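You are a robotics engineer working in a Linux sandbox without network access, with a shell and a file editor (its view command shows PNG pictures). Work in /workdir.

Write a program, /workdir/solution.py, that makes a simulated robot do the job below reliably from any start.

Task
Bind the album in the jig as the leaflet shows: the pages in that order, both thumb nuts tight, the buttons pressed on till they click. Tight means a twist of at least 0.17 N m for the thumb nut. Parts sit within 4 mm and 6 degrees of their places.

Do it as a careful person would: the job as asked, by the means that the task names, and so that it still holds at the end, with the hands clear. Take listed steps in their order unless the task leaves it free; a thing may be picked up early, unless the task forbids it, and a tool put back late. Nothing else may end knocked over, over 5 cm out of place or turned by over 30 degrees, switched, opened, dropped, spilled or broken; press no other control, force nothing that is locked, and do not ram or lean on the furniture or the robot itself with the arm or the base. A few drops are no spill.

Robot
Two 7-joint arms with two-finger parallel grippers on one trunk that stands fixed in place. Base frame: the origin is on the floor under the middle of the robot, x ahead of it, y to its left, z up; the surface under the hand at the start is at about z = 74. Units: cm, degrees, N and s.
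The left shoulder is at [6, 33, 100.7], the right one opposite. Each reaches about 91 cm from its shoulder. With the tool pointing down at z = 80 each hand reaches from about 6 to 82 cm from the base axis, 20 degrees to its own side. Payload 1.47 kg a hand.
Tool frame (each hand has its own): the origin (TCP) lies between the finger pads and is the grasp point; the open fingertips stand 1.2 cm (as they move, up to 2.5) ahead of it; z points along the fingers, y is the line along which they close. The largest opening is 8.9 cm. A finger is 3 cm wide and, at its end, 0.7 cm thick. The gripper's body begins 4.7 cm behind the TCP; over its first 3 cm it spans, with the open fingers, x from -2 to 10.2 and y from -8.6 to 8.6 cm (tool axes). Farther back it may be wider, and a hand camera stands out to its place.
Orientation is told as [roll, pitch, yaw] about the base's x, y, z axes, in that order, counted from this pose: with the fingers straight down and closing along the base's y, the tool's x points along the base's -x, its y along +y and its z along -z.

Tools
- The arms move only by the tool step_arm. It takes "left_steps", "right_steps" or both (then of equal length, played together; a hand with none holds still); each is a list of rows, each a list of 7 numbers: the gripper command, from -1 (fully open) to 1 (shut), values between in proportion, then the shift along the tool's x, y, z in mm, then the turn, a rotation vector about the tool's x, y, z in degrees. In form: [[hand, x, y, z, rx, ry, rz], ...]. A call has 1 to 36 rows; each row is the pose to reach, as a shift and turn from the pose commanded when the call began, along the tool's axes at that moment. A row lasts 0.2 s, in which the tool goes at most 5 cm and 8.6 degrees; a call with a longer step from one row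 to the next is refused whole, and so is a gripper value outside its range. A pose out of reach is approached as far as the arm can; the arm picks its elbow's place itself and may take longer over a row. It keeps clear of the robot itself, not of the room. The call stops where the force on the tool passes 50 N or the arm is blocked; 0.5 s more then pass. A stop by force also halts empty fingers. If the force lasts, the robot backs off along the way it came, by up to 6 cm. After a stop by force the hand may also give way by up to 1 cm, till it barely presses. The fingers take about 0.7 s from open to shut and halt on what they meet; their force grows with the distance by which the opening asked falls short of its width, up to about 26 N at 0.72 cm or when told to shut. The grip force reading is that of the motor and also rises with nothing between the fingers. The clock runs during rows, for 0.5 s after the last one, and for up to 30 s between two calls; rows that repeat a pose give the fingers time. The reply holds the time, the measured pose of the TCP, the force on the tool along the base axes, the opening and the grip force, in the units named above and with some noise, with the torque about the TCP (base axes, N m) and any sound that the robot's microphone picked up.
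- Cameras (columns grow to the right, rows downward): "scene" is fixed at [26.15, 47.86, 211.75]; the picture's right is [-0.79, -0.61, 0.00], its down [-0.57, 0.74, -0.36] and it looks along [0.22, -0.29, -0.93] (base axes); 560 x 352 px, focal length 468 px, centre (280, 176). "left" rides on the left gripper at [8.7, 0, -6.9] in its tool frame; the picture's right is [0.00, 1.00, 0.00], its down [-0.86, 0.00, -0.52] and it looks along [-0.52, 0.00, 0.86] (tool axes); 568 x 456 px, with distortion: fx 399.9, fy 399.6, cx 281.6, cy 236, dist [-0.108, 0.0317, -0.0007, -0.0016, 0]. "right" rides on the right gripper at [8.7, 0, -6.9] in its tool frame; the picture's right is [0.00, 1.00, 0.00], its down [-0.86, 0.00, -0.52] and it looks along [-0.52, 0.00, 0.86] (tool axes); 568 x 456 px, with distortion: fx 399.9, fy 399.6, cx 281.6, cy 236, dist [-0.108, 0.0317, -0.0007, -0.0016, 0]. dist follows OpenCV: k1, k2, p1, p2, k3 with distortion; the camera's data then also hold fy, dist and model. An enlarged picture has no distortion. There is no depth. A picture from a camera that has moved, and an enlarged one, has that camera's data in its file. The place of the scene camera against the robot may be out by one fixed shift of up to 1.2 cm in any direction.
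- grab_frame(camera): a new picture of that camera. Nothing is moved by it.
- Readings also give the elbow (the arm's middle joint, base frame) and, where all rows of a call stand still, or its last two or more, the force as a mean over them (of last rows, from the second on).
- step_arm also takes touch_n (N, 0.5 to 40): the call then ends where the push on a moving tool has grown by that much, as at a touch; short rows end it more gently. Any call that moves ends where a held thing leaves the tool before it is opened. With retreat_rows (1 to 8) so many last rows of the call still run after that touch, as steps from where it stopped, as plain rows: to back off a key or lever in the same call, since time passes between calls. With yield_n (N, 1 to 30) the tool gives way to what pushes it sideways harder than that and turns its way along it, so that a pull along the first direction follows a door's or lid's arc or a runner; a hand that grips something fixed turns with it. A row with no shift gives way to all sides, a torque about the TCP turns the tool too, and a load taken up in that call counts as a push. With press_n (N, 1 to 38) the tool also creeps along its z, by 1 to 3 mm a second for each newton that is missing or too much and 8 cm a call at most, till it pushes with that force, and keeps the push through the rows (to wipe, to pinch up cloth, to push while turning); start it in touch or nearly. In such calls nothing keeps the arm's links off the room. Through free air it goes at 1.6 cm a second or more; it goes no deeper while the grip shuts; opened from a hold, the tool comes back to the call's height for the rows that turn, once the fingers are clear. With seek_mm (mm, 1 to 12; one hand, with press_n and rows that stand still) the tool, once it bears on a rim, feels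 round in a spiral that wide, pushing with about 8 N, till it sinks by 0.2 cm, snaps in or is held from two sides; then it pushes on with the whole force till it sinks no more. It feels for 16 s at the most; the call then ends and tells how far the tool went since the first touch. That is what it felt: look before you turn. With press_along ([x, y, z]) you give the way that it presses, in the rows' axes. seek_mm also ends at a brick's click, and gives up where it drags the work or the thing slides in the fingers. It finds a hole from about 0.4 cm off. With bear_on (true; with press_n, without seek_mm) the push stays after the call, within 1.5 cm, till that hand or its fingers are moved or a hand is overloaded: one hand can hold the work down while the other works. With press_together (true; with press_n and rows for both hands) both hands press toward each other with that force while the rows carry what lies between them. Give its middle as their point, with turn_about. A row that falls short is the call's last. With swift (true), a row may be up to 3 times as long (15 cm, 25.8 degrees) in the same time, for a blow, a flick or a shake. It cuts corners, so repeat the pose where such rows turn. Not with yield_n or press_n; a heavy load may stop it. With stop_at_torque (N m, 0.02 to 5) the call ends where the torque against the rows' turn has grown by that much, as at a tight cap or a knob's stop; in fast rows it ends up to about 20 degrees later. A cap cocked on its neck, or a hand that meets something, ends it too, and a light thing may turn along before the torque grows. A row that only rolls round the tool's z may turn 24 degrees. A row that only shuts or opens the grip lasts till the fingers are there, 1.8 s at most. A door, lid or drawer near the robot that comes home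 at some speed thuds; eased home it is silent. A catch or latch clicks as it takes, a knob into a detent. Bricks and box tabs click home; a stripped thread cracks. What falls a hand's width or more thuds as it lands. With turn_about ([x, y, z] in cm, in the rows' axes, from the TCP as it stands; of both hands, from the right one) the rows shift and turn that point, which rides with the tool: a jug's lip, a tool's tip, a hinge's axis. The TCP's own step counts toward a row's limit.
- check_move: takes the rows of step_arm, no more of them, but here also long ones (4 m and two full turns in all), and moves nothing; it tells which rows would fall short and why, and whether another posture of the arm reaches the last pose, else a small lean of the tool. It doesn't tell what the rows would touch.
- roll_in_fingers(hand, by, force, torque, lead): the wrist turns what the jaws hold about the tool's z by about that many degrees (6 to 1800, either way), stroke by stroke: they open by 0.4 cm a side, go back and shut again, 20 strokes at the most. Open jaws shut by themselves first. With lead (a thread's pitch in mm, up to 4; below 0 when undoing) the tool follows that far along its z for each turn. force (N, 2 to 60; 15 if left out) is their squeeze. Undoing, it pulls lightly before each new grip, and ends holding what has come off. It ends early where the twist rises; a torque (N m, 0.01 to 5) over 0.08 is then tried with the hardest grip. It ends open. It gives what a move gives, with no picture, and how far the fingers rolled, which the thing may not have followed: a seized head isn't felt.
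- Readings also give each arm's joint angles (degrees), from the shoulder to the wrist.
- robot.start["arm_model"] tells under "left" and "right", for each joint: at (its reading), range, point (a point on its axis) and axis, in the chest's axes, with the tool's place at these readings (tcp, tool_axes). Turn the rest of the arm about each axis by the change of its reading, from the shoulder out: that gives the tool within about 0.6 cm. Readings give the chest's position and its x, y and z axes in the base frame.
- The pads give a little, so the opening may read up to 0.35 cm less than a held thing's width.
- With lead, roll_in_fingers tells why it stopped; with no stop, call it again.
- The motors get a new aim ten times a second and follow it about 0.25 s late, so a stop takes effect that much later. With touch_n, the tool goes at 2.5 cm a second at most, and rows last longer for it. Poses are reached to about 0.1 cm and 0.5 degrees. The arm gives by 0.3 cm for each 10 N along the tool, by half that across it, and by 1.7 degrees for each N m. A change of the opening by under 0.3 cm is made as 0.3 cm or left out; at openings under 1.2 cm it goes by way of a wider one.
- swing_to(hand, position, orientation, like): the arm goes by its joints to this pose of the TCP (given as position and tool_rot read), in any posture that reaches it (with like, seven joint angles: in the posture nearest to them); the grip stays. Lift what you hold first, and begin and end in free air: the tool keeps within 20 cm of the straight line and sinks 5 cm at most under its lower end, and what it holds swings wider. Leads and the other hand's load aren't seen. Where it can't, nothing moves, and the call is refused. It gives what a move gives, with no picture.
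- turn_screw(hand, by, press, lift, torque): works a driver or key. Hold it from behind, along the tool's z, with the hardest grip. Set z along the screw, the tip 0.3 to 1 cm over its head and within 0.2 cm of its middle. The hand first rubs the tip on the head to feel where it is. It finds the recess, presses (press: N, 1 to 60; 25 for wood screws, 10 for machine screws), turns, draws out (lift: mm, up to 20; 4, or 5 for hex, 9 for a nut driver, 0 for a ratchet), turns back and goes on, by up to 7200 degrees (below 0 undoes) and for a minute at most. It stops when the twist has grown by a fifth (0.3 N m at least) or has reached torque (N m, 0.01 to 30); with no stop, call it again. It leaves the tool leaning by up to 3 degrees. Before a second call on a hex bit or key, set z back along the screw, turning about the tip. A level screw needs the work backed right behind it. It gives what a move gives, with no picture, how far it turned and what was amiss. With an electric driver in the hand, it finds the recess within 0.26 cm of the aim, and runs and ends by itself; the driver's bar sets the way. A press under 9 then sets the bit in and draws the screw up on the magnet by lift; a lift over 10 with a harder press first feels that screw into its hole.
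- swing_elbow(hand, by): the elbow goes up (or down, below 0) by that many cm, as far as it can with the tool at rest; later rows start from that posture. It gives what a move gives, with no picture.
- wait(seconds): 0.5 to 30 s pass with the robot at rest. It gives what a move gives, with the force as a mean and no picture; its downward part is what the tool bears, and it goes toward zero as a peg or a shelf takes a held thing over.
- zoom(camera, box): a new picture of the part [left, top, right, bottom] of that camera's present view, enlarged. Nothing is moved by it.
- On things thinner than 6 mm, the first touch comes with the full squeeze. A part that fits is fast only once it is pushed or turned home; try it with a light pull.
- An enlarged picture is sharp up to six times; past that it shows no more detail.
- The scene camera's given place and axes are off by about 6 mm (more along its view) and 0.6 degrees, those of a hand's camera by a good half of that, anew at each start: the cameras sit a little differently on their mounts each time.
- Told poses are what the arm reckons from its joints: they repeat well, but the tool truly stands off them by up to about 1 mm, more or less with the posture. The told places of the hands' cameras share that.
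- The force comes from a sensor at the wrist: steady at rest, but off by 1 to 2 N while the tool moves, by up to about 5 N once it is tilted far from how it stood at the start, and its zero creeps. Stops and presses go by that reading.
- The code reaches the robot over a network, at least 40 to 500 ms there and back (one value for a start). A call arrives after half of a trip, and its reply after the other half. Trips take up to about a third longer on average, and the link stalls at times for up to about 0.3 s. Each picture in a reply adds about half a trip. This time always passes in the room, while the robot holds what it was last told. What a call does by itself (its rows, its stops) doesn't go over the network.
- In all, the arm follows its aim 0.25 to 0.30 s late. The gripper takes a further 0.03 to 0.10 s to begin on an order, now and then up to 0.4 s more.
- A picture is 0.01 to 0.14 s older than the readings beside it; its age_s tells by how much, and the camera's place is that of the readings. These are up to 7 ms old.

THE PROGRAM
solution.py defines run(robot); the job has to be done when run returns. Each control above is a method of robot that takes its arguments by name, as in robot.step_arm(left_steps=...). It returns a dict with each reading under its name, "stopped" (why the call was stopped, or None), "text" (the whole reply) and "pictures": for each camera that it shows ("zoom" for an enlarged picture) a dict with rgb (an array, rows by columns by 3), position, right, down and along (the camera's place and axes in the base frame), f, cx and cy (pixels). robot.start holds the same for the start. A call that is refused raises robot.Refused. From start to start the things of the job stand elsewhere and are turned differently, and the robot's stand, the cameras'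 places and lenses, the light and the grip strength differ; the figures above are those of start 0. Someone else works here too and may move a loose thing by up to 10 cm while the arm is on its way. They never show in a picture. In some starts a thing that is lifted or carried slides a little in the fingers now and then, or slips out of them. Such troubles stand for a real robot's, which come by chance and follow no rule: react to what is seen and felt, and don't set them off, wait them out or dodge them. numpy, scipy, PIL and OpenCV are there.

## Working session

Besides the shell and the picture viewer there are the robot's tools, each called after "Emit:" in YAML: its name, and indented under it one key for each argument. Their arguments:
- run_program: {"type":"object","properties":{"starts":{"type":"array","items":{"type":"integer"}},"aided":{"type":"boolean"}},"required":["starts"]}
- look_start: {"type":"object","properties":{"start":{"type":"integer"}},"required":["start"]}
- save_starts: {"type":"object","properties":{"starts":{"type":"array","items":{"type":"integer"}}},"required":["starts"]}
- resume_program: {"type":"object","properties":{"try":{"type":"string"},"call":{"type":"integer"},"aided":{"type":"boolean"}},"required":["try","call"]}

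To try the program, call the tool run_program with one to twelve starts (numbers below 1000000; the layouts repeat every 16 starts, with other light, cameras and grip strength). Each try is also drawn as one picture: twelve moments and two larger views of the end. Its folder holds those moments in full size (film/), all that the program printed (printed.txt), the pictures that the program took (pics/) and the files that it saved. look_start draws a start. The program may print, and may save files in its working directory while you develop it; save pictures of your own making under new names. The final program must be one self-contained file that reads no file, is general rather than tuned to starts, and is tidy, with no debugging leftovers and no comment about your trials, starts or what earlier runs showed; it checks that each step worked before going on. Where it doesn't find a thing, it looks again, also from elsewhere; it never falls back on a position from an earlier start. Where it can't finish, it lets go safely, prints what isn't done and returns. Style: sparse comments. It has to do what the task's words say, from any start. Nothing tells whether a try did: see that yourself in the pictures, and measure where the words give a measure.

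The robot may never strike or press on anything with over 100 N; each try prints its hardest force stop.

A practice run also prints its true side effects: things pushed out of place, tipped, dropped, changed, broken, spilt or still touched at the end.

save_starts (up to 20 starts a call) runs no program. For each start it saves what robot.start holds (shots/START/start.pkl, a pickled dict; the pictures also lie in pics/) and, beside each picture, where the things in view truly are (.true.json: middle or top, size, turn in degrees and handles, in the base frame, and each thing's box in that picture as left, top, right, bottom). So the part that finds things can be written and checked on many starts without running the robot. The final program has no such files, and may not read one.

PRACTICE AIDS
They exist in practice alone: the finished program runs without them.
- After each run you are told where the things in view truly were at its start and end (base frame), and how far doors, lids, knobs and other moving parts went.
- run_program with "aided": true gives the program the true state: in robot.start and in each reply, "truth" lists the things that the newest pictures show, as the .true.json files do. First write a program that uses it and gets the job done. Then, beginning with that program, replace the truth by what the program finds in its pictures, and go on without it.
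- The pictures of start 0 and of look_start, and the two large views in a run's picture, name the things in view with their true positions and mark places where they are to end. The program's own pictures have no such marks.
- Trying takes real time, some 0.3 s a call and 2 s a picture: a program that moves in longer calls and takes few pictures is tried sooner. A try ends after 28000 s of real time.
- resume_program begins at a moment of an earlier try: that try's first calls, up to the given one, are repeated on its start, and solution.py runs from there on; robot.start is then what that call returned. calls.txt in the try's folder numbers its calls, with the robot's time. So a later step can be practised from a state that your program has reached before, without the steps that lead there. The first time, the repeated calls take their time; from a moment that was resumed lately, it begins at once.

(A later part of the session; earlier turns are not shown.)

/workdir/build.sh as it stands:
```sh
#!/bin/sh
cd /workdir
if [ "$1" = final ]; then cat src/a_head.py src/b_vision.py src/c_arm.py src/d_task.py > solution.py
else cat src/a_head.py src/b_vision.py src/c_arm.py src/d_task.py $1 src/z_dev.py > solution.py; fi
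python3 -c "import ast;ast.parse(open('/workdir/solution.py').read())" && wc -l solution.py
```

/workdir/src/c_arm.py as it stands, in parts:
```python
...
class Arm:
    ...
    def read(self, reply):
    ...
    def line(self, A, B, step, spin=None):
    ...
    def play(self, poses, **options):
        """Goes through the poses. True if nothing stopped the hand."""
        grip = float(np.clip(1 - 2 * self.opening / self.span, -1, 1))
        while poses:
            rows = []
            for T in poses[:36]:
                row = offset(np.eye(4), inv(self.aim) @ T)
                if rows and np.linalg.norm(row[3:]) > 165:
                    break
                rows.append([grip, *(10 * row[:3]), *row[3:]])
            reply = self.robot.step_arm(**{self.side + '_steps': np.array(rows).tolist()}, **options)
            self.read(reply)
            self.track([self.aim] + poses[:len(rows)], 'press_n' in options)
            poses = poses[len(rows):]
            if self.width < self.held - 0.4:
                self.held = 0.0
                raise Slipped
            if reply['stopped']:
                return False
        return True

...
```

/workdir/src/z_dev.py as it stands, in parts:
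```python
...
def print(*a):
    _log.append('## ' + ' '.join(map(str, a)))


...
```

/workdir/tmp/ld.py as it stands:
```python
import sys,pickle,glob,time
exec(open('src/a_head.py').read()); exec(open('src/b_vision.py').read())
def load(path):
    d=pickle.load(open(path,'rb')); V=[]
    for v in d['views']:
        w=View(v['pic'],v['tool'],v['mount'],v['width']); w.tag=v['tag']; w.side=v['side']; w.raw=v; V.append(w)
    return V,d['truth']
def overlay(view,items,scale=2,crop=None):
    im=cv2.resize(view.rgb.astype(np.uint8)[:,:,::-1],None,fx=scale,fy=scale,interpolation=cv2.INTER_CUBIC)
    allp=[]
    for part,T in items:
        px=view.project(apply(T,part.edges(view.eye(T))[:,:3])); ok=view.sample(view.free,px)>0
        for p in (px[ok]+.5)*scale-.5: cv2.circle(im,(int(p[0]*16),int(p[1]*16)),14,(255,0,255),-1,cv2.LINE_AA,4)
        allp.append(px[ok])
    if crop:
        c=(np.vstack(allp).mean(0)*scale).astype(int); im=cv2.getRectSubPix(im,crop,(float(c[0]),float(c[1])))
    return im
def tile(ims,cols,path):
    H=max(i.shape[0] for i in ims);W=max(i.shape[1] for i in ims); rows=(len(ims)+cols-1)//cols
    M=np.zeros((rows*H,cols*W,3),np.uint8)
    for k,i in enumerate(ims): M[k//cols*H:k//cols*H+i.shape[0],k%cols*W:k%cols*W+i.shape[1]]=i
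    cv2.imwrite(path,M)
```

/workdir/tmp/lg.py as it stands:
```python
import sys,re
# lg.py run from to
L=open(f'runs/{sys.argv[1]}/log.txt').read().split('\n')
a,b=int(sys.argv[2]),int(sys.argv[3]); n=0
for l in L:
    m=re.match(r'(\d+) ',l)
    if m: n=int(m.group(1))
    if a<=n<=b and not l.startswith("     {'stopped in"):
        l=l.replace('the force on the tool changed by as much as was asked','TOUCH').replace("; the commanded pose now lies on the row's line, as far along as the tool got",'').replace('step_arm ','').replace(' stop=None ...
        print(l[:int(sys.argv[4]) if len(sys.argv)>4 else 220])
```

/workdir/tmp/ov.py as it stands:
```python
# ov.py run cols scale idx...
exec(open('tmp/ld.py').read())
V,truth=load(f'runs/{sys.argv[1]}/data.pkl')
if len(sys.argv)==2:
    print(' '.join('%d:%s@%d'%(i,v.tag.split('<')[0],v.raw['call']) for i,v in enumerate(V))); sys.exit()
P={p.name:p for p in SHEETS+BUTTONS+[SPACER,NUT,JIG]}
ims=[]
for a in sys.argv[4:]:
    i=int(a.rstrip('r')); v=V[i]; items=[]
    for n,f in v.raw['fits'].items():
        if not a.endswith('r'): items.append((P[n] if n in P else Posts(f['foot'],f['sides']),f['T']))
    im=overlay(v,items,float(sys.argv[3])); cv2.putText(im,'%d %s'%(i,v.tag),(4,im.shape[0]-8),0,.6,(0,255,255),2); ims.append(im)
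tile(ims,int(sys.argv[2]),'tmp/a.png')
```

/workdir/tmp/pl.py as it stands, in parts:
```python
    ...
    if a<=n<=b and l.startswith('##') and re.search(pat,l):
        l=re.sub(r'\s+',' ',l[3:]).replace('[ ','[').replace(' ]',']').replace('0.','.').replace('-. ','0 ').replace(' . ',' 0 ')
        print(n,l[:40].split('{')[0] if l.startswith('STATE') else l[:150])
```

View /workdir/start0/pics/000_scene.png

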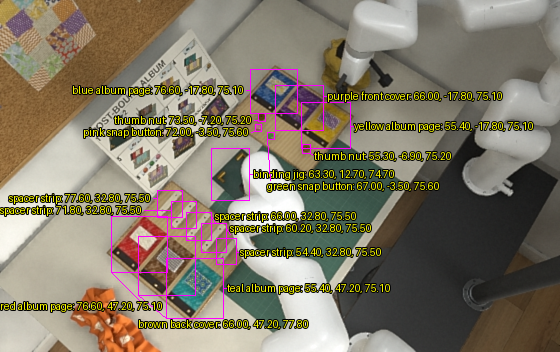

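```bash
cd /workdir && sed -i "s/\.replace('0\.','\.')\.replace('-\. ','0 ')\.replace(' \. ',' 0 ')/; l=re.sub(r'(?<![0-9])0\\\\.(?=[0-9])','.',l)/" tmp/pl.py && cat tmp/pl.py && python3 tmp/lg.py 012_start7 53 70 | grep -v STATE | head -40
```

```text
import sys,re
L=open(f'runs/{sys.argv[1]}/log.txt').read().split('\n')
a,b=int(sys.argv[2]),int(sys.argv[3]); n=0; pat=sys.argv[4] if len(sys.argv)>4 else '.'
for l in L:
    m=re.match(r'(\d+) ',l)
    if m: n=int(m.group(1))
    if a<=n<=b and l.startswith('##') and re.search(pat,l):
        l=re.sub(r'\s+',' ',l[3:]).replace('[ ','[').replace(' ]',']'); l=re.sub(r'(?<![0-9])0\.(?=[0-9])','.',l)
        print(n,l[:40].split('{')[0] if l.startswith('STATE') else l[:150])
53 grab_frame {'camera': 'left'} view=16
## in hand spacer strip [ 0.05  0.   -0.04  0.    0.08 -0.11] [ 0.09  0.   -0.02  0.    0.08 -0.04] 0.91
## album [-0.02  0.03 -0.08] 0.01 0.68 74.75
54 t=156 l {} n=7 [59.18,2.58,84.36] [0.0,-0.1,179.8] w=1.80 F=[0.0,0.0,-0.4] M=[0.0,-0.01,0.0] j7=31
##    hover [ 0.03  0.03  6.54 -0.    0.02 -0.24]
55 t=158 l {'touch_n': 3.0} n=8 [59.12,2.53,82.93] [0.0,0.0,-179.7] w=1.80 F=[0.2,0.1,-0.4] M=[-0.02,0.03,0.0] j7=32
##    sank to [-0.03 -0.02  5.11 -0.   -0.08  0.26] False [ 0.2  0.1 -0.4]
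56 grab_frame {'camera': 'left'} view=17
## in hand spacer strip [-0.01  0.    0.02  0.    0.08 -0.01] [ 0.08  0.   -0.    0.    0.16 -0.05] 0.9
## album [-0.11  0.01 -0.03] 0.06 0.58 74.72
##    off by [ 0.11 -0.01  0.05 -0.   -0.08 -0.07]
57 t=163 l {'touch_n': 3.0} n=18 [59.05,2.56,77.83] [0.0,0.0,-179.7] w=1.80 F=[0.1,0.2,0.2] M=[-0.03,0.01,0.0] j7=32 stop=row 18 (left hand): TOUCH
##    sank to [ 0.   -0.    0.06 -0.   -0.16  0.19] True [0.1 0.2 0.2]
58 t=164 l {} n=1 [59.05,2.56,77.82] [0.0,0.0,-179.7] w=2.79 F=[-0.2,0.0,-0.1] M=[-0.01,-0.03,0.01] j7=32
59 t=165 l {} n=5 [58.96,2.51,84.37] [0.0,0.0,-179.7] w=2.79 F=[-0.1,0.0,-0.2] M=[0.0,-0.02,-0.01] j7=32
60 grab_frame {'camera': 'left'} view=18
## seated [ 0.13 -0.05  0.28  0.49 -1.44  0.16] 0.8
61 t=170 l {} n=17 [38.0,42.03,96.01] [0.0,0.0,179.8] w=2.79 F=[0.1,0.2,-0.5] M=[-0.03,0.01,0.0] j7=-9
62 t=173 r {} n=14 [49.92,-23.16,84.1] [-0.1,0.0,-90.1] w=8.87 F=[0.5,0.8,-0.2] M=[-0.1,0.07,0.0] j7=-55
63 grab_frame {'camera': 'right'} view=19
## recognise yellow page [ 50.39 -22.76  74.61] -90.1 0.0 0.98
64 t=174 r {} n=3 [50.41,-23.19,80.06] [-0.1,0.0,-90.2] w=8.47 F=[0.3,0.3,-0.2] M=[-0.04,0.06,-0.01] j7=-50
65 grab_frame {'camera': 'right'} view=20
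## recognise yellow page [ 50.38 -22.76  74.61] -90.1 0.0 0.98
## stereo [0.   0.03 0.04] 0.04
66 t=177 r {'touch_n': 3.0} n=9 [50.4,-23.16,77.04] [0.0,0.0,-90.3] w=8.47 F=[0.4,0.0,-0.4] M=[0.0,0.06,0.0] j7=-47
##    sank to [ 0.02  0.    0.06  0.    0.   -0.23] False [ 0.4  0.  -0.4]
67 t=179 r {} n=1 [50.39,-23.16,77.04] [-0.1,0.0,-90.3] w=6.60 F=[0.3,0.0,-0.2] M=[0.01,0.04,0.01] j7=-47
68 t=180 r {} n=2 [50.39,-23.21,78.51] [-0.1,0.0,-90.3] w=6.60 F=[0.2,0.1,-0.6] M=[-0.02,0.03,0.0] j7=-49
69 t=185 r {} n=22 [57.81,5.83,85.09] [-0.4,0.0,113.3] w=6.60 F=[0.9,0.3,-0.3] M=[-0.04,0.13,0.01] j7=135
## Traceback (most recent call last):
  File "solution.py",line 1081,in run
    _run(r)
    ~~~~^^^
  File "solution.py",line 1017,in run
    binder.install(*step)
    ~~~~~~~~~~~~~~^^^^^^^
  File "solution.py",line 992,in install
    if way(arm,part,hold,seat):
       ~~~^^^^^^^^^^^^^^^^^^^^^^^
```

```bash
cd /workdir && python3 - <<'E'
import re
s=open('src/c_arm.py').read()
s=s.replace("""            rows = []
            for T in poses[:36]:""","""            rows, poses = [], self.line(self.aim, poses[0], 4.4) + poses[1:]
            for T in poses[:36]:""")
open('src/c_arm.py','w').write(s)
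E
./build.sh
```

```text
1087 solution.py
```

Emit:
run_program:
  starts: [7,0]
  aided: true

```text
start 7: the program ran to its end; ended at 502 s after 256 calls; force stops 0; side effects: none; picture: runs/013_start7/film.png
truly, at the start (base frame, cm): binding jig middle [59.0, 8.5, 74.7], turned -90.0 degrees; brown back cover middle [60.6, 42.1, 77.8], turned -90.0 degrees; spacer strip middle [49.1, 27.6, 75.5], turned 0.0 degrees; yellow album page middle [50.4, -22.8, 75.1], turned -90.0 degrees; spacer strip middle [54.9, 27.7, 75.5], turned 0.0 degrees; teal album page middle [50.0, 42.0, 75.1], turned -90.0 degrees; spacer strip middle [60.7, 27.7, 75.5], turned 0.0 degrees; red album page middle [71.2, 42.2, 75.1], turned -90.0 degrees; spacer strip middle [66.5, 27.7, 75.5], turned 0.0 degrees; blue album page middle [71.6, -22.8, 75.1], turned -90.0 degrees; spacer strip middle [72.3, 27.8, 75.5], turned 0.0 degrees; purple front cover middle [61.0, -22.8, 75.1], turned -90.0 degrees; thumb nut middle [49.5, -8.5, 75.2], turned 90.0 degrees; thumb nut middle [55.5, -8.5, 75.2], turned 90.0 degrees; pink snap button middle [67.0, -8.5, 75.6], turned 90.0 degrees; green snap button middle [62.0, -8.5, 75.6], turned 90.0 degrees
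truly, at the end (base frame, cm): binding jig middle [59.0, 8.5, 74.7], turned -90.0 degrees; brown back cover middle [59.0, 8.6, 78.0], turned 90.0 degrees; spacer strip middle [49.1, 27.6, 75.5], turned 0.0 degrees; spacer strip middle [58.9, 2.7, 78.3], turned 90.0 degrees; teal album page middle [59.0, 8.6, 77.2], turned 90.0 degrees; red album page middle [58.9, 8.6, 78.2], turned 90.0 degrees; blue album page middle [51.3, 5.9, 78.2], turned 160.0 degrees; purple front cover middle [61.0, -22.8, 75.1], turned -90.0 degrees; thumb nut middle [49.5, -8.5, 75.2], turned 90.0 degrees; thumb nut middle [55.5, -8.5, 75.2], turned 90.0 degrees; pink snap button middle [67.0, -8.5, 75.6], turned 90.0 degrees; green snap button middle [62.0, -8.5, 75.6], turned 90.0 degrees; orange snap button middle [72.0, -8.5, 75.6], turned 90.0 degrees; yellow t-shirt middle [57.3, -44.0, 77.2], its own corners (two of the hem, then the upper outer ends) [[49.4, -44.5, 74.1], [56.6, -43.7, 74.1], [62.3, -53.9, 74.1], [51.8, -36.4, 74.1]], the middle of its top edge [65.7, -46.3, 74.5], 21% lying open; spacer tray middle [60.7, 35.9, 74.6], turned -90.0 degrees; album tray middle [61.0, -18.0, 74.6], turned -90.0 degrees
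ceback (most recent call last):
  File "solution.py", line 1081, in run
    _run(r)
    ~~~~^^^
  File "solution.py", line 1017, in run
    binder.install(*step)
    ~~~~~~~~~~~~~~^^^^^^^
  File "solution.py", line 981, in install
    T = self.search(part, T)
  File "solution.py", line 708, in search
    raise Stuck('the %s was not found' % part.name)
<run_path>.Stuck: the blue page was not found

calls 256 real 864 s | ## Traceback (most recent call last):
  File "solution.py", line 1081, in run
    _run(r)
    ~~~~^^^
  File "solution.py", line 1017, in run
    bind

start 0: the program ran to its end; ended at 357 s after 172 calls; force stops 0; side effects: album tray left is still touched; picture: runs/013_start0/film.png
truly, at the start (base frame, cm): binding jig middle [63.3, 12.7, 74.7], turned -4.0 degrees; brown back cover middle [66.0, 47.2, 77.8], turned -90.0 degrees; spacer strip middle [54.4, 32.8, 75.5], turned 0.0 degrees; yellow album page middle [55.4, -17.8, 75.1], turned -90.0 degrees; spacer strip middle [60.2, 32.8, 75.5], turned 0.0 degrees; teal album page middle [55.4, 47.2, 75.1], turned -90.0 degrees; spacer strip middle [66.0, 32.8, 75.5], turned 0.0 degrees; red album page middle [76.6, 47.2, 75.1], turned -90.0 degrees; spacer strip middle [71.8, 32.8, 75.5], turned 0.0 degrees; blue album page middle [76.6, -17.8, 75.1], turned -90.0 degrees; spacer strip middle [77.6, 32.8, 75.5], turned 0.0 degrees; purple front cover middle [66.0, -17.8, 75.1], turned -90.0 degrees; thumb nut middle [55.3, -6.9, 75.2], turned -176.0 degrees; thumb nut middle [73.5, -7.2, 75.2], turned 88.0 degrees; pink snap button middle [72.0, -3.5, 75.6], turned 90.0 degrees; green snap button middle [67.0, -3.5, 75.6], turned 90.0 degrees
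truly, at the end (base frame, cm): binding jig middle [63.3, 12.7, 74.7], turned -4.0 degrees; brown back cover middle [63.4, 12.8, 78.0], turned -4.0 degrees; spacer strip middle [54.4, 32.8, 75.5], turned 0.0 degrees; spacer strip middle [60.2, 32.8, 75.5], turned 0.0 degrees; teal album page middle [63.4, 12.8, 77.3], turned -4.0 degrees; red album page middle [76.6, 47.2, 75.0], turned -90.0 degrees; spacer strip middle [69.4, 30.5, 75.2], turned 0.0 degrees; blue album page middle [76.6, -17.8, 75.1], turned -90.0 degrees; purple front cover middle [66.0, -17.8, 75.1], turned -90.0 degrees; thumb nut middle [55.3, -6.9, 75.2], turned -176.0 degrees; thumb nut middle [73.5, -7.2, 75.2], turned 88.0 degrees; pink snap button middle [72.0, -3.5, 75.6], turned 90.0 degrees; green snap button middle [67.0, -3.5, 75.6], turned 90.0 degrees; orange snap button middle [77.0, -3.5, 75.6], turned 90.0 degrees; spacer tray middle [66.0, 41.0, 74.6], turned -90.0 degrees; album leaflet middle [93.0, 13.5, 87.3], turned -90.0 degrees
Traceback (most recent call last):
  File "solution.py", line 1081, in run
    _run(r)
    ~~~~^^^
  File "solution.py", line 1017, in run
    binder.install(*step)
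    ~~~~~~~~~~~~~~^^^^^^^
  File "solution.py", line 1000, in install
    raise Stuck('the %s could not be fitted' % part.name)
<run_path>.Stuck: the spacer strip could not be fitted

calls 172 real 584 s | ## Traceback (most recent call last):
  File "solution.py", line 1081, in run
    _run(r)
    ~~~~^^^
  File "solution.py", line 1017, in run
    bind
```

```bash
cd /workdir; python3 tmp/pl.py 013_start7 60 999 '^(?!.*(hover|stereo|STATE))' | grep -v "sank to .* False" | cut -c1-130 | head -120
```

```text
60 seated [.22 .13 .22 -.11 -1.68 .32] .81
63 recognise yellow page [50.39 -22.77 74.61] -90.1 .0 .98
65 recognise yellow page [50.41 -22.75 74.61] -90.0 .0 .99
71 in hand yellow page [.03 .01 .02 -.05 .02 -.01] [-.09 .01 .08 -.15 .32 .16] .96
71 album [0. 0. 0.] .0 .0 74.78
79  sank to [.03 .04 .05 .2 0. .1] True [.2 .1 -.1]
84 recognise yellow page [38.1 8.56 74.01] -179.6 .0 .96
86 recognise yellow page [38.15 8.52 74.01] -179.6 .0 .96
89 slipped
91 recognise yellow page [38.12 8.84 74.01] 179.4 .0 .95
93 recognise yellow page [38.1 8.86 74.01] 179.4 .0 .96
98 in hand yellow page [.01 0. .01 .11 .11 .08] [.04 0. -.06 .21 .11 .16] .92
98 album [.07 .13 .02] .24 .87 74.8
101 in hand yellow page [-0. -0. -0. .08 -.01 .03] [.04 0. -.07 .3 .1 .19] .89
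101 album [-0. -0. .01] .05 .81 74.8
101  off by [.01 0. -.01 .01 .08 -.02]
102  sank to [.05 -.03 .05 .1 -0. .15] True [.2 .4 .3]
105 seated [.07 -.1 .06 -.31 .21 -.06] .87
107 recognise spacer strip [72.36 27.79 75.21] 90.5 .0 .95
109 recognise spacer strip [72.34 27.77 75.21] 90.5 .0 .94
114 in hand spacer strip [.06 -.01 -.03 -0. .35 -.22] [.09 -.01 -.05 .1 .35 -.28] .93
114 album [-.03 -0. -.05] -.13 .7 74.75
117 in hand spacer strip [-0. .01 .01 -0. -.03 .03] [.08 -0. -.04 .1 .32 -.25] .91
117 album [-.08 -.01 -.03] -.16 .58 74.72
117  off by [.09 .01 .04 0. .03 .19]
118  sank to [-.04 -.02 .11 0. -.12 -.1] True [-.2 .3 .4]
121 seated [.05 -.02 .28 -.21 -1.69 .04] .79
123 recognise teal page [50.04 42.01 74.61] -89.5 .0 .94
125 recognise teal page [50. 41.99 74.61] -89.7 .0 -.0
127 recognise teal page [52.6 40.55 74.61] -84.7 .0 .93
129 recognise teal page [52.66 40.54 74.61] -84.7 .0 .95
135 in hand teal page [-.01 -0. .03 .17 .06 .08] [.03 -0. .04 .07 .06 .26] .92
135 album [.01 0. .05] -.15 .82 74.77
138 in hand teal page [-.01 -0. .01 -.08 -.03 -.1] [.02 -.01 .05 -.02 .03 .16] .88
138 album [0. .01 .03] .09 .76 74.8
138  off by [.01 -.01 -.02 .03 -.08 -.19]
139  sank to [.05 .03 .06 -.33 -.01 -.03] True [-.1 -.1 .2]
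142 seated [.06 -.04 .06 -.35 .07 -.03] .87
144 recognise spacer strip [60.75 27.66 75.21] 90.6 .0 .96
146 recognise spacer strip [60.76 27.69 75.21] 90.5 .0 .96
151 in hand spacer strip [.03 -.01 -.01 0. .14 .08] [.06 -.01 -.02 -.1 .24 .02] .92
151 album [-.04 -.02 -.07] .06 .73 74.73
154 in hand spacer strip [-.02 0. .04 0. .26 0.] [.03 -.01 .02 -.09 .5 .02] .9
154 album [-.04 .04 .03] .6 .53 74.76
154  off by [.05 -.04 .01 -0. -.26 -.59]
155  sank to [0. .04 3.05 -.01 -.4 -.13] True [-.2 -.1 .1]
157 in hand spacer strip [0. -0. -.01 0. -.05 -.03] [.03 -.01 .01 -.09 .45 -.01] .95
157 album [-.02 -.05 .01] -1.03 .68 74.77
157  off by [.02 .05 -.02 -0. .05 1.01]
158  sank to [0. -.03 .14 -.01 -.05 .08] True [.3 0. .3]
161 seated [.07 -.06 .25 -.2 -1.51 .08] .8
163 recognise red page [71.81 42.18 74.61] -89.4 .0 .63
165 recognise red page [71.23 42.16 74.61] -89.5 .0 .95
171 in hand red page [-.03 0. .02 .16 .06 -.07] [-.01 0. .08 .26 .06 .26] .89
171 album [.08 .01 .04] .42 .81 74.81
174 in hand red page [.01 -0. -.01 .09 -.05 .03] [.01 0. .07 .36 .01 .29] .86
174 album [.02 .02 -.01] .07 .8 74.8
174  off by [-.01 -0. -0. .05 .09 -.04]
175  sank to [.02 -.03 .06 -.31 .06 .19] True [-.1 0. .4]
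178 seated [.01 -.09 .04 -.57 .22 .12] .88
180 recognise spacer strip [54.95 27.64 75.21] 90.5 .0 .94
182 recognise spacer strip [54.95 27.65 75.21] 90.5 .0 .95
187 in hand spacer strip [.03 -.01 .01 0. .3 .32] [.04 -.01 -.01 0. .4 .13] .94
187 album [-.05 -.01 -.06] .1 .7 74.73
190 in hand spacer strip [-.01 0. .02 -0. .04 -.1] [.03 -.01 0. -0. .44 .03] .91
190 album [-.07 -0. -.01] -.45 .55 74.73
190  off by [.07 -0. .02 0. -.04 .35]
191  sank to [.02 -.07 2.14 .2 .06 .08] True [.4 .2 -.8]
193 in hand spacer strip [-0. -0. -.01 0. .14 .04] [.03 -.01 -0. 0. .58 .06] .94
193 album [.1 -.01 .08] .28 .54 74.81
193  off by [-.1 .02 -.09 -0. -.14 -.25]
194  sank to [.04 -.01 .11 -.3 .12 -.17] True [-.7 .2 .7]
197 seated [.23 -0. .47 .09 -1.36 .12] .8
200 recognise blue page [71.53 -22.72 74.61] -90.1 .0 .98
202 recognise blue page [71.54 -22.78 74.61] -90.1 .0 .99
208 in hand blue page [.04 .02 -.03 -.04 .06 -.01] [-.06 .02 .11 .16 .16 -.03] .96
208 album [0. 0. 0.] .0 .0 74.81
215 slipped
218 recognise blue page [50.19 5.55 74.61] 147.9 .0 .21
220 search blue page [50.50704474 5.73956161] 0
222 search blue page [50.50704474 5.73956161] 0
224 search blue page [62 6] 0
227 search blue page [46 -6] 0
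230 search blue page [46 20] 0
232 search blue page [34 6] 0
235 search blue page [66 -6] 0
238 search blue page [66 20] 0
241 search blue page [62 -20] 0
244 search blue page [62 34] 0
247 search blue page [46 -32] 0
250 search blue page [46 46] 0
253 search blue page [66 -32] 0
256 search blue page [66 46] 0
256 Traceback (most recent call last):
```

```bash
cd /workdir && python3 tmp/pl.py 013_start0 115 999 | cut -c1-130 | head -80
```

```text
118 in hand teal page [.04 .01 .03 -.02 .26 -.1] [.03 .01 .02 .08 .26 .1] .92
118 album [.05 -.06 .01] .12 .78 74.75
119  hover [.03 .01 4.94 -.02 .06 .08]
120  sank to [.05 .03 3.52 -.02 .06 .08] False [.7 -.5 -.1]
121 in hand teal page [.01 .01 -.01 -.12 .01 -.02] [.04 .02 .01 -.04 .27 .08] .92
121 album [-0. -.01 .01] .11 .72 74.76
121  off by [.01 .01 -.02 -.12 .01 -.13]
122  sank to [.02 .04 .04 -.13 .18 -.05] True [.7 -.7 1.1]
125 seated [-.03 .06 .01 -.01 .63 .01] .89
125 STATE spacer strip 
127 recognise spacer strip [66.41 32.98 74.03] 90.6 .0 .22
129 recognise spacer strip [69.42 30.62 74.63] 90.2 .0 .92
131 recognise spacer strip [69.41 30.67 74.63] 90.3 .0 .89
131 stereo [0. -.19 .27] .27
132  sank to [.02 -.05 .35 0. 0. -.08] True [.5 -.6 .9]
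134 recognise spacer strip [69.5 30.64 74.63] 90.2 .0 .93
136 recognise spacer strip [69.41 30.65 74.63] 90.2 .0 .88
136 stereo [.04 -.06 .09] .09
137  sank to [-.03 -.02 .35 -.1 -0. -.07] True [.4 -.1 1.]
139 recognise spacer strip [69.54 30.68 74.63] 90.2 .0 .98
141 recognise spacer strip [69.43 30.66 74.63] 90.2 .0 .9
141 stereo [.06 .05 -.07] -.07
142  sank to [.03 0. .37 .2 .1 -.08] True [1. -.4 .4]
144 recognise spacer strip [69.45 30.64 74.63] 90.2 .0 .92
146 recognise spacer strip [69.45 30.68 74.63] 90.2 .0 .9
146 stereo [0. -.16 .22] .22
147  sank to [.03 -.03 .38 0. 0. .08] True [.1 -.7 1.2]
149 recognise spacer strip [69.47 30.64 74.63] 90.2 .0 .93
151 recognise spacer strip [69.44 30.67 74.63] 90.2 .0 .89
151 stereo [.01 -.12 .17] .17
152  sank to [.01 .05 .36 0. 0. .1] True [.7 -.2 .9]
154 recognise spacer strip [69.46 30.63 74.63] 90.1 .0 .92
156 recognise spacer strip [69.42 30.66 74.63] 90.2 .0 .87
156 stereo [.02 -.12 .17] .17
157  sank to [.04 -.02 .36 .1 .1 -.01] True [.5 -.4 1.2]
159 recognise spacer strip [69.45 30.64 74.63] 90.2 .0 .92
161 recognise spacer strip [69.43 30.7 74.63] 90.2 .0 .9
161 stereo [.01 -.21 .3] .3
162  sank to [.01 .01 .34 .1 0. -.12] True [.2 -.1 .9]
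164 recognise spacer strip [69.48 30.64 74.63] 90.2 .0 .94
166 recognise spacer strip [69.46 30.69 74.63] 90.3 .0 .9
166 stereo [.01 -.18 .25] .25
167  sank to [-.05 0. .35 .1 0. -.05] True [.9 -.2 1.]
169 recognise spacer strip [69.47 30.62 74.63] 90.2 .0 .94
171 recognise spacer strip [69.45 30.7 74.63] 90.2 .0 .9
171 stereo [.01 -.31 .44] -.16
172  sank to [-.03 0. .35 .1 0. -.1] True [1.2 -.4 .9]
172 Traceback (most recent call last):
```

```bash
cd /workdir && python3 tmp/ov.py 013_start0; python3 tmp/ov.py 013_start7; python3 tmp/lg.py 013_start7 66 90 | grep -v STATE | cut -c1-170;  python3 tmp/lg.py 013_start7 203 218 | grep -v STATE | cut -c1-170
```

```text
0:overlook@4 1:overlook@6 2:overlook@9 3:calibrate@13 4:calibrate@15 5:calibrate@17 6:calibrate@22 7:calibrate@24 8:calibrate@26 9:find_jig@28 10:take@30 11:take@32 12:line_up@38 13:check_seated@43 14:take@45 15:take@47 16:take@53 17:take@55 18:take@57 19:line_up@62 20:thread@65 21:check_seated@69 22:take@72 23:take@74 24:line_up@80 25:thread@83 26:check_seated@87 27:take@90 28:take@93 29:take@95 30:line_up@100 31:thread@103 32:check_seated@107 33:take@110 34:take@112 35:line_up@118 36:thread@121 37:check_seated@125 38:take@127 39:take@129 40:take@131 41:take@134 42:take@136 43:take@139 44:take@141 45:take@144 46:take@146 47:take@149 48:take@151 49:take@154 50:take@156 51:take@159 52:take@161 53:take@164 54:take@166 55:take@169 56:take@171
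0:overlook@5 1:overlook@7 2:overlook@10 3:calibrate@14 4:calibrate@16 5:calibrate@18 6:calibrate@23 7:calibrate@25 8:calibrate@27 9:find_jig@29 10:take@31 11:take@33 12:line_up@39 13:check_seated@44 14:take@46 15:take@48 16:line_up@53 17:thread@56 18:check_seated@60 19:take@63 20:take@65 21:line_up@71 22:take@84 23:take@86 24:take@91 25:take@93 26:line_up@98 27:thread@101 28:check_seated@105 29:take@107 30:take@109 31:line_up@114 32:thread@117 33:check_seated@121 34:take@123 35:take@125 36:take@127 37:take@129 38:line_up@135 39:thread@138 40:check_seated@142 41:take@144 42:take@146 43:line_up@151 44:thread@154 45:thread@157 46:check_seated@161 47:take@163 48:take@165 49:line_up@171 50:thread@174 51:check_seated@178 52:take@180 53:take@182 54:line_up@187 55:thread@190 56:thread@193 57:check_seated@197 58:take@200 59:take@202 60:line_up@208 61:take@218 62:overlook@220 63:overlook@222 64:overlook@224 65:overlook@227 66:overlook@230 67:overlook@232 68:overlook@235 69:overlook@238 70:overlook@241 71:overlook@244 72:overlook@247 73:overlook@250 74:overlook@253 75:overlook@256
66 t=175 r {'touch_n': 3.0} n=8 [50.43,-23.26,76.93] [0.1,-0.3,-90.3] w=8.36 F=[0.5,0.1,-0.2] M=[0.0,0.07,-0.01] j7=-47
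##    sank to [ 0.02 -0.11 -0.05 -0.3  -0.1  -0.27] False [ 0.5  0.1 -0.2]
67 t=176 r {} n=1 [50.42,-23.26,76.92] [0.1,-0.3,-90.2] w=6.60 F=[0.4,0.2,-0.1] M=[-0.03,0.07,-0.01] j7=-47
68 t=177 r {} n=2 [50.39,-23.23,78.46] [0.1,-0.2,-90.3] w=6.60 F=[0.2,0.3,-0.5] M=[-0.03,0.04,0.0] j7=-48
69 t=182 r {} n=22 [57.9,5.85,85.01] [-0.1,-0.4,113.7] w=6.60 F=[0.4,-0.1,-0.6] M=[0.0,0.05,0.0] j7=134
70 t=183 r {} n=5 [57.83,5.88,85.0] [-0.1,-0.4,113.3] w=6.60 F=[0.3,0.1,-0.6] M=[-0.01,0.05,-0.01] j7=135
71 grab_frame {'camera': 'right'} view=21
## in hand yellow page [ 0.03  0.01  0.02 -0.05  0.02 -0.01] [-0.09  0.01  0.08 -0.15  0.32  0.16] 0.96
## album [0. 0. 0.] 0.0 0.0 74.78
72 t=185 r {} n=6 [57.85,5.86,84.99] [-0.1,-0.4,112.7] w=6.60 F=[0.5,0.2,-0.4] M=[-0.03,0.08,0.0] j7=135
##    hover [-1.17 -3.09  6.82  0.13 -0.23 23.2 ]
73 t=186 r {'touch_n': 3.0} n=15 [57.89,5.96,85.03] [-0.1,-0.4,112.2] w=6.60 F=[0.4,0.2,-0.5] M=[-0.01,0.08,0.01] j7=136
##    sank to [-1.13 -2.99  6.86  0.13 -0.23 22.7 ] False [ 0.4  0.2 -0.5]
74 t=186 r {} n=6 [57.89,5.95,85.02] [-0.1,-0.4,112.2] w=6.60 F=[0.4,0.1,-0.5] M=[-0.01,0.07,0.0] j7=136
##    hover [-1.13 -3.    6.85  0.13 -0.23 22.7 ]
75 t=187 r {'touch_n': 3.0} n=15 [57.86,5.96,85.0] [-0.3,-0.5,111.4] w=6.60 F=[0.4,0.0,-0.6] M=[-0.01,0.07,0.0] j7=136
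##    sank to [-1.16 -2.99  6.83  0.26 -0.41 21.9 ] False [ 0.4  0.  -0.6]
76 t=188 r {} n=6 [57.85,5.98,84.99] [-0.3,-0.5,110.9] w=6.60 F=[0.3,0.0,-0.6] M=[-0.01,0.05,0.0] j7=137
##    hover [-1.17 -2.97  6.82  0.26 -0.42 21.4 ]
77 t=189 r {'touch_n': 3.0} n=15 [57.85,5.98,84.99] [-0.3,-0.5,110.9] w=6.60 F=[0.3,0.1,-0.6] M=[-0.04,0.06,0.0] j7=137
##    sank to [-1.17 -2.97  6.82  0.26 -0.42 21.4 ] False [ 0.3  0.1 -0.6]
78 t=192 r {} n=11 [37.6,8.69,78.85] [-0.4,0.0,179.6] w=6.60 F=[0.5,0.2,-0.7] M=[-0.05,0.09,0.0] j7=98
79 t=194 r {'touch_n': 2.5} n=12 [37.63,8.52,76.4] [-0.2,0.0,-179.9] w=6.60 F=[0.2,0.1,-0.1] M=[-0.04,0.11,-0.02] j7=98 stop=row 10 (right hand): TOUCH
##    sank to [0.03 0.04 0.05 0.2  0.   0.1 ] True [ 0.2  0.1 -0.1]
80 t=195 r {} n=1 [37.64,8.52,76.4] [-0.2,0.0,-179.9] w=7.62 F=[0.6,0.1,-0.3] M=[-0.02,0.1,0.0] j7=98
81 t=197 r {} n=5 [37.63,8.57,82.86] [-0.2,0.0,-179.9] w=7.62 F=[0.8,0.3,-0.5] M=[-0.03,0.12,-0.02] j7=97
82 t=200 r {} n=18 [37.7,-11.11,90.02] [-0.4,0.0,-179.5] w=7.62 F=[0.5,0.1,-0.5] M=[-0.01,0.07,0.0] j7=87 stop=row 10 (right hand): the arm was blocked (upper arm on some
     {'the right upper arm leant on something,up to 53 N': '','stops so far': 1,'row 10 (right hand)': 'the arm was blocked (upper arm on something outside); the commande
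83 t=204 l {} n=13 [37.77,8.54,83.36] [-0.2,-0.2,-179.8] w=8.87 F=[-0.4,0.0,-0.7] M=[0.01,-0.06,0.01] j7=38
     {'stops so far': 1}
84 grab_frame {'camera': 'left'} view=22
## recognise yellow page [38.1   8.56 74.01] -179.6 0.0 0.96
85 t=205 l {} n=3 [37.8,8.56,79.46] [0.1,0.1,-179.3] w=8.40 F=[0.3,0.1,0.0] M=[-0.03,0.02,0.0] j7=40
     {'stops so far': 1}
86 grab_frame {'camera': 'left'} view=23
## recognise yellow page [38.15  8.52 74.01] -179.6 0.0 0.96
## stereo [-0.19  0.02 -0.28] -0.28
87 t=208 l {'touch_n': 3.0} n=9 [37.82,8.56,76.4] [0.0,0.0,-179.7] w=8.40 F=[-0.1,0.2,-0.4] M=[-0.02,-0.01,0.01] j7=42
     {'stops so far': 1}
##    sank to [ 0.07  0.04  0.02  0.    0.   -0.08] False [-0.1  0.2 -0.4]
88 t=209 l {} n=1 [37.82,8.57,76.4] [0.0,0.0,-179.7] w=6.60 F=[-0.1,0.1,-0.4] M=[0.0,-0.02,0.0] j7=42
     {'stops so far': 1}
89 t=210 l {} n=2 [37.81,8.56,77.87] [0.0,0.0,-179.7] w=5.68 F=[-0.2,0.2,-0.5] M=[-0.04,-0.02,0.0] j7=41 stop=row 2 (left hand): the held thing left the tool; the command
     {'stops so far': 1,'row 2 (left hand)': 'the held thing left the tool; the commanded pose is now the measured one'}
## slipped
90 t=212 l {} n=5 [37.86,8.64,84.04] [0.0,0.0,-179.7] w=8.87 F=[-0.1,0.3,-0.3] M=[-0.06,-0.01,0.01] j7=37
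     {'stops so far': 1}
203 t=384 r {'touch_n': 3.0} n=8 [71.49,-23.28,76.84] [-0.2,-0.1,-90.1] w=8.40 F=[0.1,-0.1,-0.5] M=[0.03,0.03,-0.01] j7=-52
     {'stops so far': 1}
##    sank to [-0.04 -0.1  -0.14 -0.1   0.2   0.03] False [ 0.1 -0.1 -0.5]
204 t=385 r {} n=1 [71.49,-23.28,76.83] [-0.2,-0.1,-90.1] w=6.60 F=[0.2,-0.1,-0.4] M=[0.03,0.06,-0.01] j7=-52
     {'stops so far': 1}
205 t=386 r {} n=2 [71.49,-23.29,78.39] [-0.2,-0.1,-90.1] w=6.60 F=[0.4,-0.1,-0.9] M=[0.03,0.06,0.0] j7=-52
     {'stops so far': 1}
206 t=391 r {} n=22 [61.65,3.06,84.88] [-0.5,-0.1,129.1] w=6.60 F=[0.1,-0.5,-0.8] M=[0.07,0.04,0.01] j7=113
     {'stops so far': 1}
207 t=392 r {} n=6 [61.64,3.1,84.84] [-0.5,-0.2,128.7] w=6.60 F=[0.2,-0.2,-0.7] M=[0.05,0.05,0.0] j7=113
     {'stops so far': 1}
208 grab_frame {'camera': 'right'} view=60
## in hand blue page [ 0.04  0.02 -0.03 -0.04  0.06 -0.01] [-0.06  0.02  0.11  0.16  0.16 -0.03] 0.96
## album [0. 0. 0.] 0.0 0.0 74.81
209 t=393 r {} n=9 [61.61,3.16,84.84] [-0.5,-0.2,127.2] w=6.60 F=[0.3,-0.1,-0.8] M=[0.02,0.07,0.0] j7=115
     {'stops so far': 1}
##    hover [ 2.64 -5.86  3.97  0.15 -0.32 37.53]
210 t=394 r {'touch_n': 3.0} n=22 [61.5,3.24,84.83] [-0.4,-0.2,126.2] w=6.60 F=[0.3,-0.1,-0.7] M=[0.02,0.06,-0.01] j7=116
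     {'stops so far': 1}
##    sank to [ 2.53 -5.78  3.96  0.11 -0.22 36.53] False [ 0.3 -0.1 -0.7]
211 t=394 r {} n=9 [61.48,3.38,84.84] [-0.5,-0.2,124.6] w=6.60 F=[0.3,-0.2,-1.0] M=[0.05,0.05,0.0] j7=117
     {'stops so far': 1}
##    hover [ 2.51 -5.64  3.97  0.14 -0.32 34.93]
212 t=395 r {'touch_n': 3.0} n=22 [61.39,3.46,84.81] [-0.5,-0.2,123.8] w=6.60 F=[0.2,-0.2,-0.9] M=[0.05,0.05,0.0] j7=118
     {'stops so far': 1}
##    sank to [ 2.42 -5.56  3.94  0.14 -0.32 34.13] False [ 0.2 -0.2 -0.9]
213 t=396 r {} n=9 [61.3,3.55,84.79] [-0.5,-0.2,122.3] w=6.60 F=[0.3,-0.2,-0.9] M=[0.05,0.05,0.0] j7=120
     {'stops so far': 1}
##    hover [ 2.33 -5.47  3.92  0.13 -0.32 32.63]
214 t=397 r {'touch_n': 3.0} n=20 [61.3,3.65,84.77] [-0.4,-0.2,121.2] w=6.60 F=[0.3,-0.1,-1.0] M=[0.03,0.07,-0.01] j7=121
     {'stops so far': 1}
##    sank to [ 2.33 -5.37  3.9   0.1  -0.22 31.53] False [ 0.3 -0.1 -1. ]
215 t=398 r {} n=10 [50.15,5.93,85.07] [-0.5,0.1,149.0] w=5.68 F=[0.0,0.0,-0.4] M=[0.01,0.02,-0.01] j7=111 stop=row 5 (right hand): the held thing left the tool; the comm
     {'stops so far': 1,'row 5 (right hand)': 'the held thing left the tool; the commanded pose is now the measured one'}
## slipped
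216 t=402 r {} n=18 [44.74,-13.61,90.09] [-0.6,0.3,163.2] w=5.68 F=[0.2,-0.2,-0.6] M=[0.05,0.05,-0.01] j7=93 stop=row 10 (right hand): the arm was blocked (upper arm on s
     {'the right upper arm leant on something,up to 44 N': '','stops so far': 2,'row 10 (right hand)': 'the arm was blocked (upper arm on something outside); the commande
217 t=406 l {} n=14 [50.18,5.83,84.0] [-0.2,0.2,149.3] w=8.87 F=[0.0,-0.1,-0.4] M=[0.01,-0.02,0.0] j7=4
     {'stops so far': 2}
218 grab_frame {'camera': 'left'} view=61
## recognise blue page [50.19  5.55 74.61] 147.9 0.0 0.21
```

View /workdir/runs/013_start7/film.png

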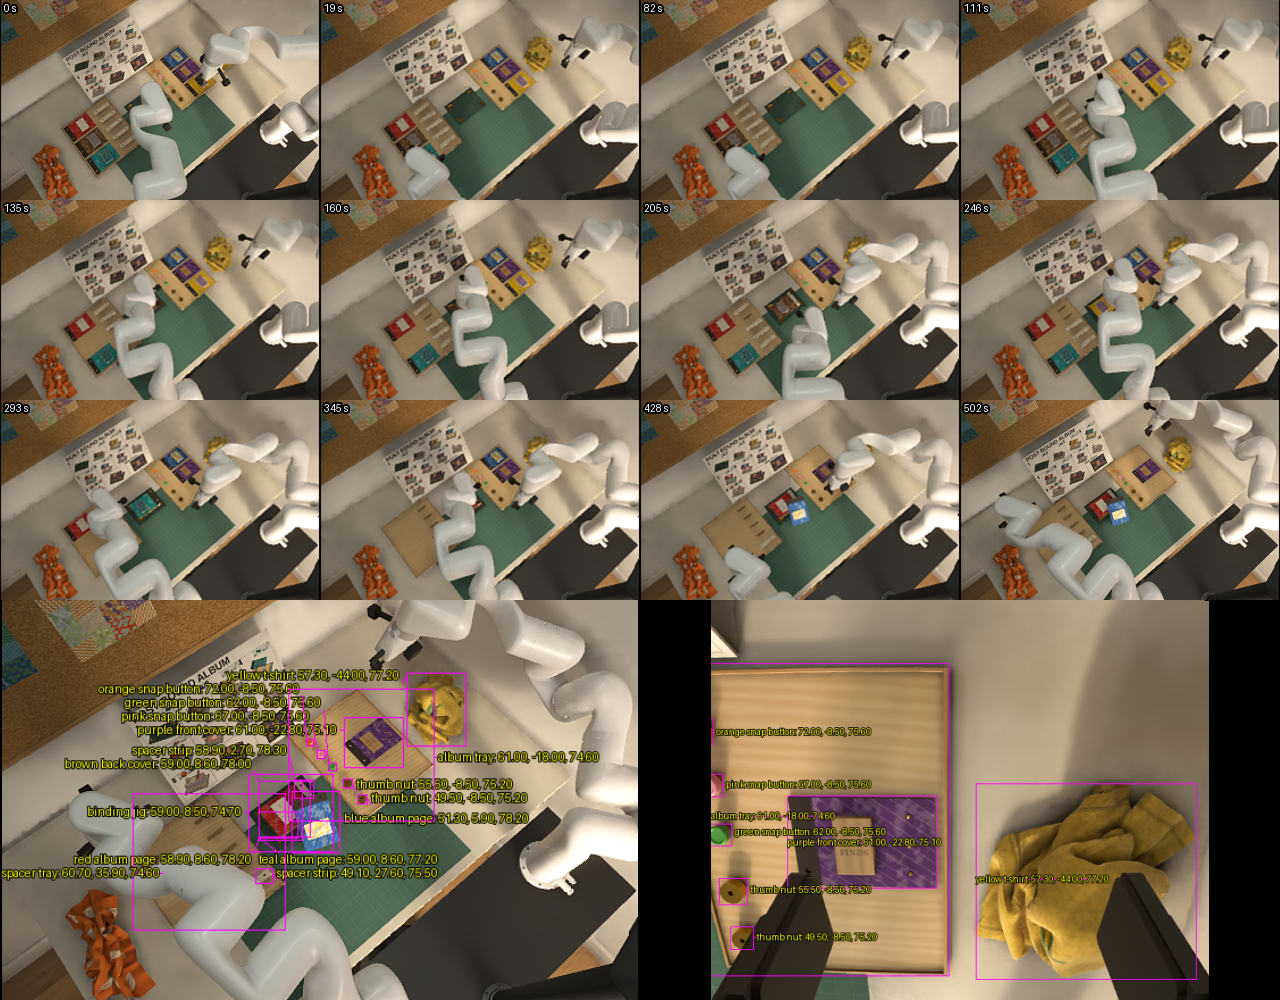

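```bash
cd /workdir && sed -n 66,84p runs/013_start7/calls.txt | cut -c1-400; grep -n "leant" runs/013_start7/log.txt | cut -c1-700; python3 - <<'E'
import pickle,numpy as np
s=pickle.load(open('shots/7/start.pkl','rb'))
for side in('left','right'):
    m=s['arm_model'][side]
    for k in m: print(side,k,np.round(m[k],2).tolist())
print(s['chest position'], s['left_elbow'], s['right_elbow'])
E
```

```text
66 175.1 s step_arm
67 176.3 s step_arm
68 177.3 s step_arm
69 182.3 s step_arm
70 183.1 s step_arm
71 183.2 s grab_frame
72 184.7 s step_arm
73 185.5 s step_arm
74 186.3 s step_arm
75 187.1 s step_arm
76 187.9 s step_arm
77 188.7 s step_arm
78 191.5 s step_arm
79 194.2 s step_arm
80 195.1 s step_arm
81 196.7 s step_arm
82 200.1 s step_arm
83 203.7 s step_arm
84 203.8 s grab_frame
137:     {'the right upper arm leant on something, up to 53 N': '', 'stops so far': 1, 'stopped in row 10 (right hand)': 'the arm was blocked (upper arm on something outside); the commanded pose is now the measured one'}
478:     {'the right upper arm leant on something, up to 44 N': '', 'stops so far': 2, 'stopped in row 10 (right hand)': 'the arm was blocked (upper arm on something outside); the commanded pose is now the measured one'}
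502:     {'the right upper arm leant on something, up to 41 N': '', 'stops so far': 3, 'stopped in row 6 (right hand)': 'the arm was blocked (upper arm on something outside); the commanded pose is now the measured one'}
518:     {'the right upper arm leant on something, up to 44 N': '', 'hardest press of base, trunk or arm so far': '32 N', 'stops so far': 4, 'stopped in row 9 (right hand)': 'the arm was blocked (upper arm on something outside); the commanded pose is now the measured one'}
530:     {'the right upper arm leant on something, up to 39 N': '', 'hardest press of base, trunk or arm so far': '32 N', 'stops so far': 5, 'stopped in row 5 (right hand)': 'the arm was blocked (upper arm on something outside); the commanded pose is now the measured one'}
538:     {'the right upper arm leant on something, up to 43 N': '', 'hardest press of base, trunk or arm so far': '32 N', 'stops so far': 6, 'stopped in row 3 (right hand)': 'the arm was blocked (upper arm on something outside); the commanded pose is now the measured one'}
542:     {'the right upper arm leant on something, up to 37 N': '', 'hardest press of base, trunk or arm so far': '32 N', 'stops so far': 7, 'stopped in row 3 (right hand)': 'the arm was blocked (upper arm on something outside); the commanded pose is now the measured one'}
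554:     {'the right forearm leant on something, up to 22 N': '', 'hardest press of base, trunk or arm so far': '32 N', 'stops so far': 8, 'stopped in row 3 (right hand)': 'the arm was blocked (forearm on something outside); the commanded pose is now the measured one'}
556:     {'the right forearm leant on something, up to 15 N': '', 'hardest press of base, trunk or arm so far': '32 N', 'stops so far': 8}
left at [39.85, -10.13, -12.8, 122.51, -2.35, 67.36, -151.78]
left range [[-175.0, 175.0], [-116.0, 118.0], [-175.0, 175.0], [-3.0, 181.0], [-175.0, 175.0], [-95.0, 178.0], [-175.0, 175.0]]
left point [[6.0, 33.0, 0.0], [6.0, 33.0, 0.0], [2.04, 36.3, 28.84], [6.66, 33.97, 29.74], [37.31, 17.92, 23.73], [37.31, 17.92, 23.73], [44.01, 14.33, 14.03]]
left axis [[0.0, 0.0, -1.0], [0.64, 0.77, 0.0], [0.14, -0.11, -0.98], [0.46, 0.89, -0.04], [-0.81, 0.44, 0.38], [0.47, 0.88, -0.0], [0.0, 0.0, 1.0]]Traceback (most recent call last):
  File "<stdin>", line 5, in <module>
    return _wrapfunc(a, 'round', decimals=decimals, out=out)
    return _wrapit(obj, method, *args, **kwds)
    result = getattr(arr, method)(*args, **kwds)
numpy._core._exceptions._UFuncOutputCastingError: Cannot cast ufunc 'multiply' output from dtype('float64') to dtype('bool') with casting rule 'same_kind'
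```

```bash
cd /workdir && ls runs/013_start7/film; python3 - <<'E'
from PIL import Image
import glob
f=sorted(glob.glob('runs/013_start7/film/*'))
print(Image.open(f[0]).size)
E
```

```text
00_0s.png
01_19s.png
02_82s.png
03_111s.png
04_135s.png
05_160s.png
06_205s.png
07_246s.png
08_293s.png
09_345s.png
10_428s.png
11_502s.png
(640, 400)
```

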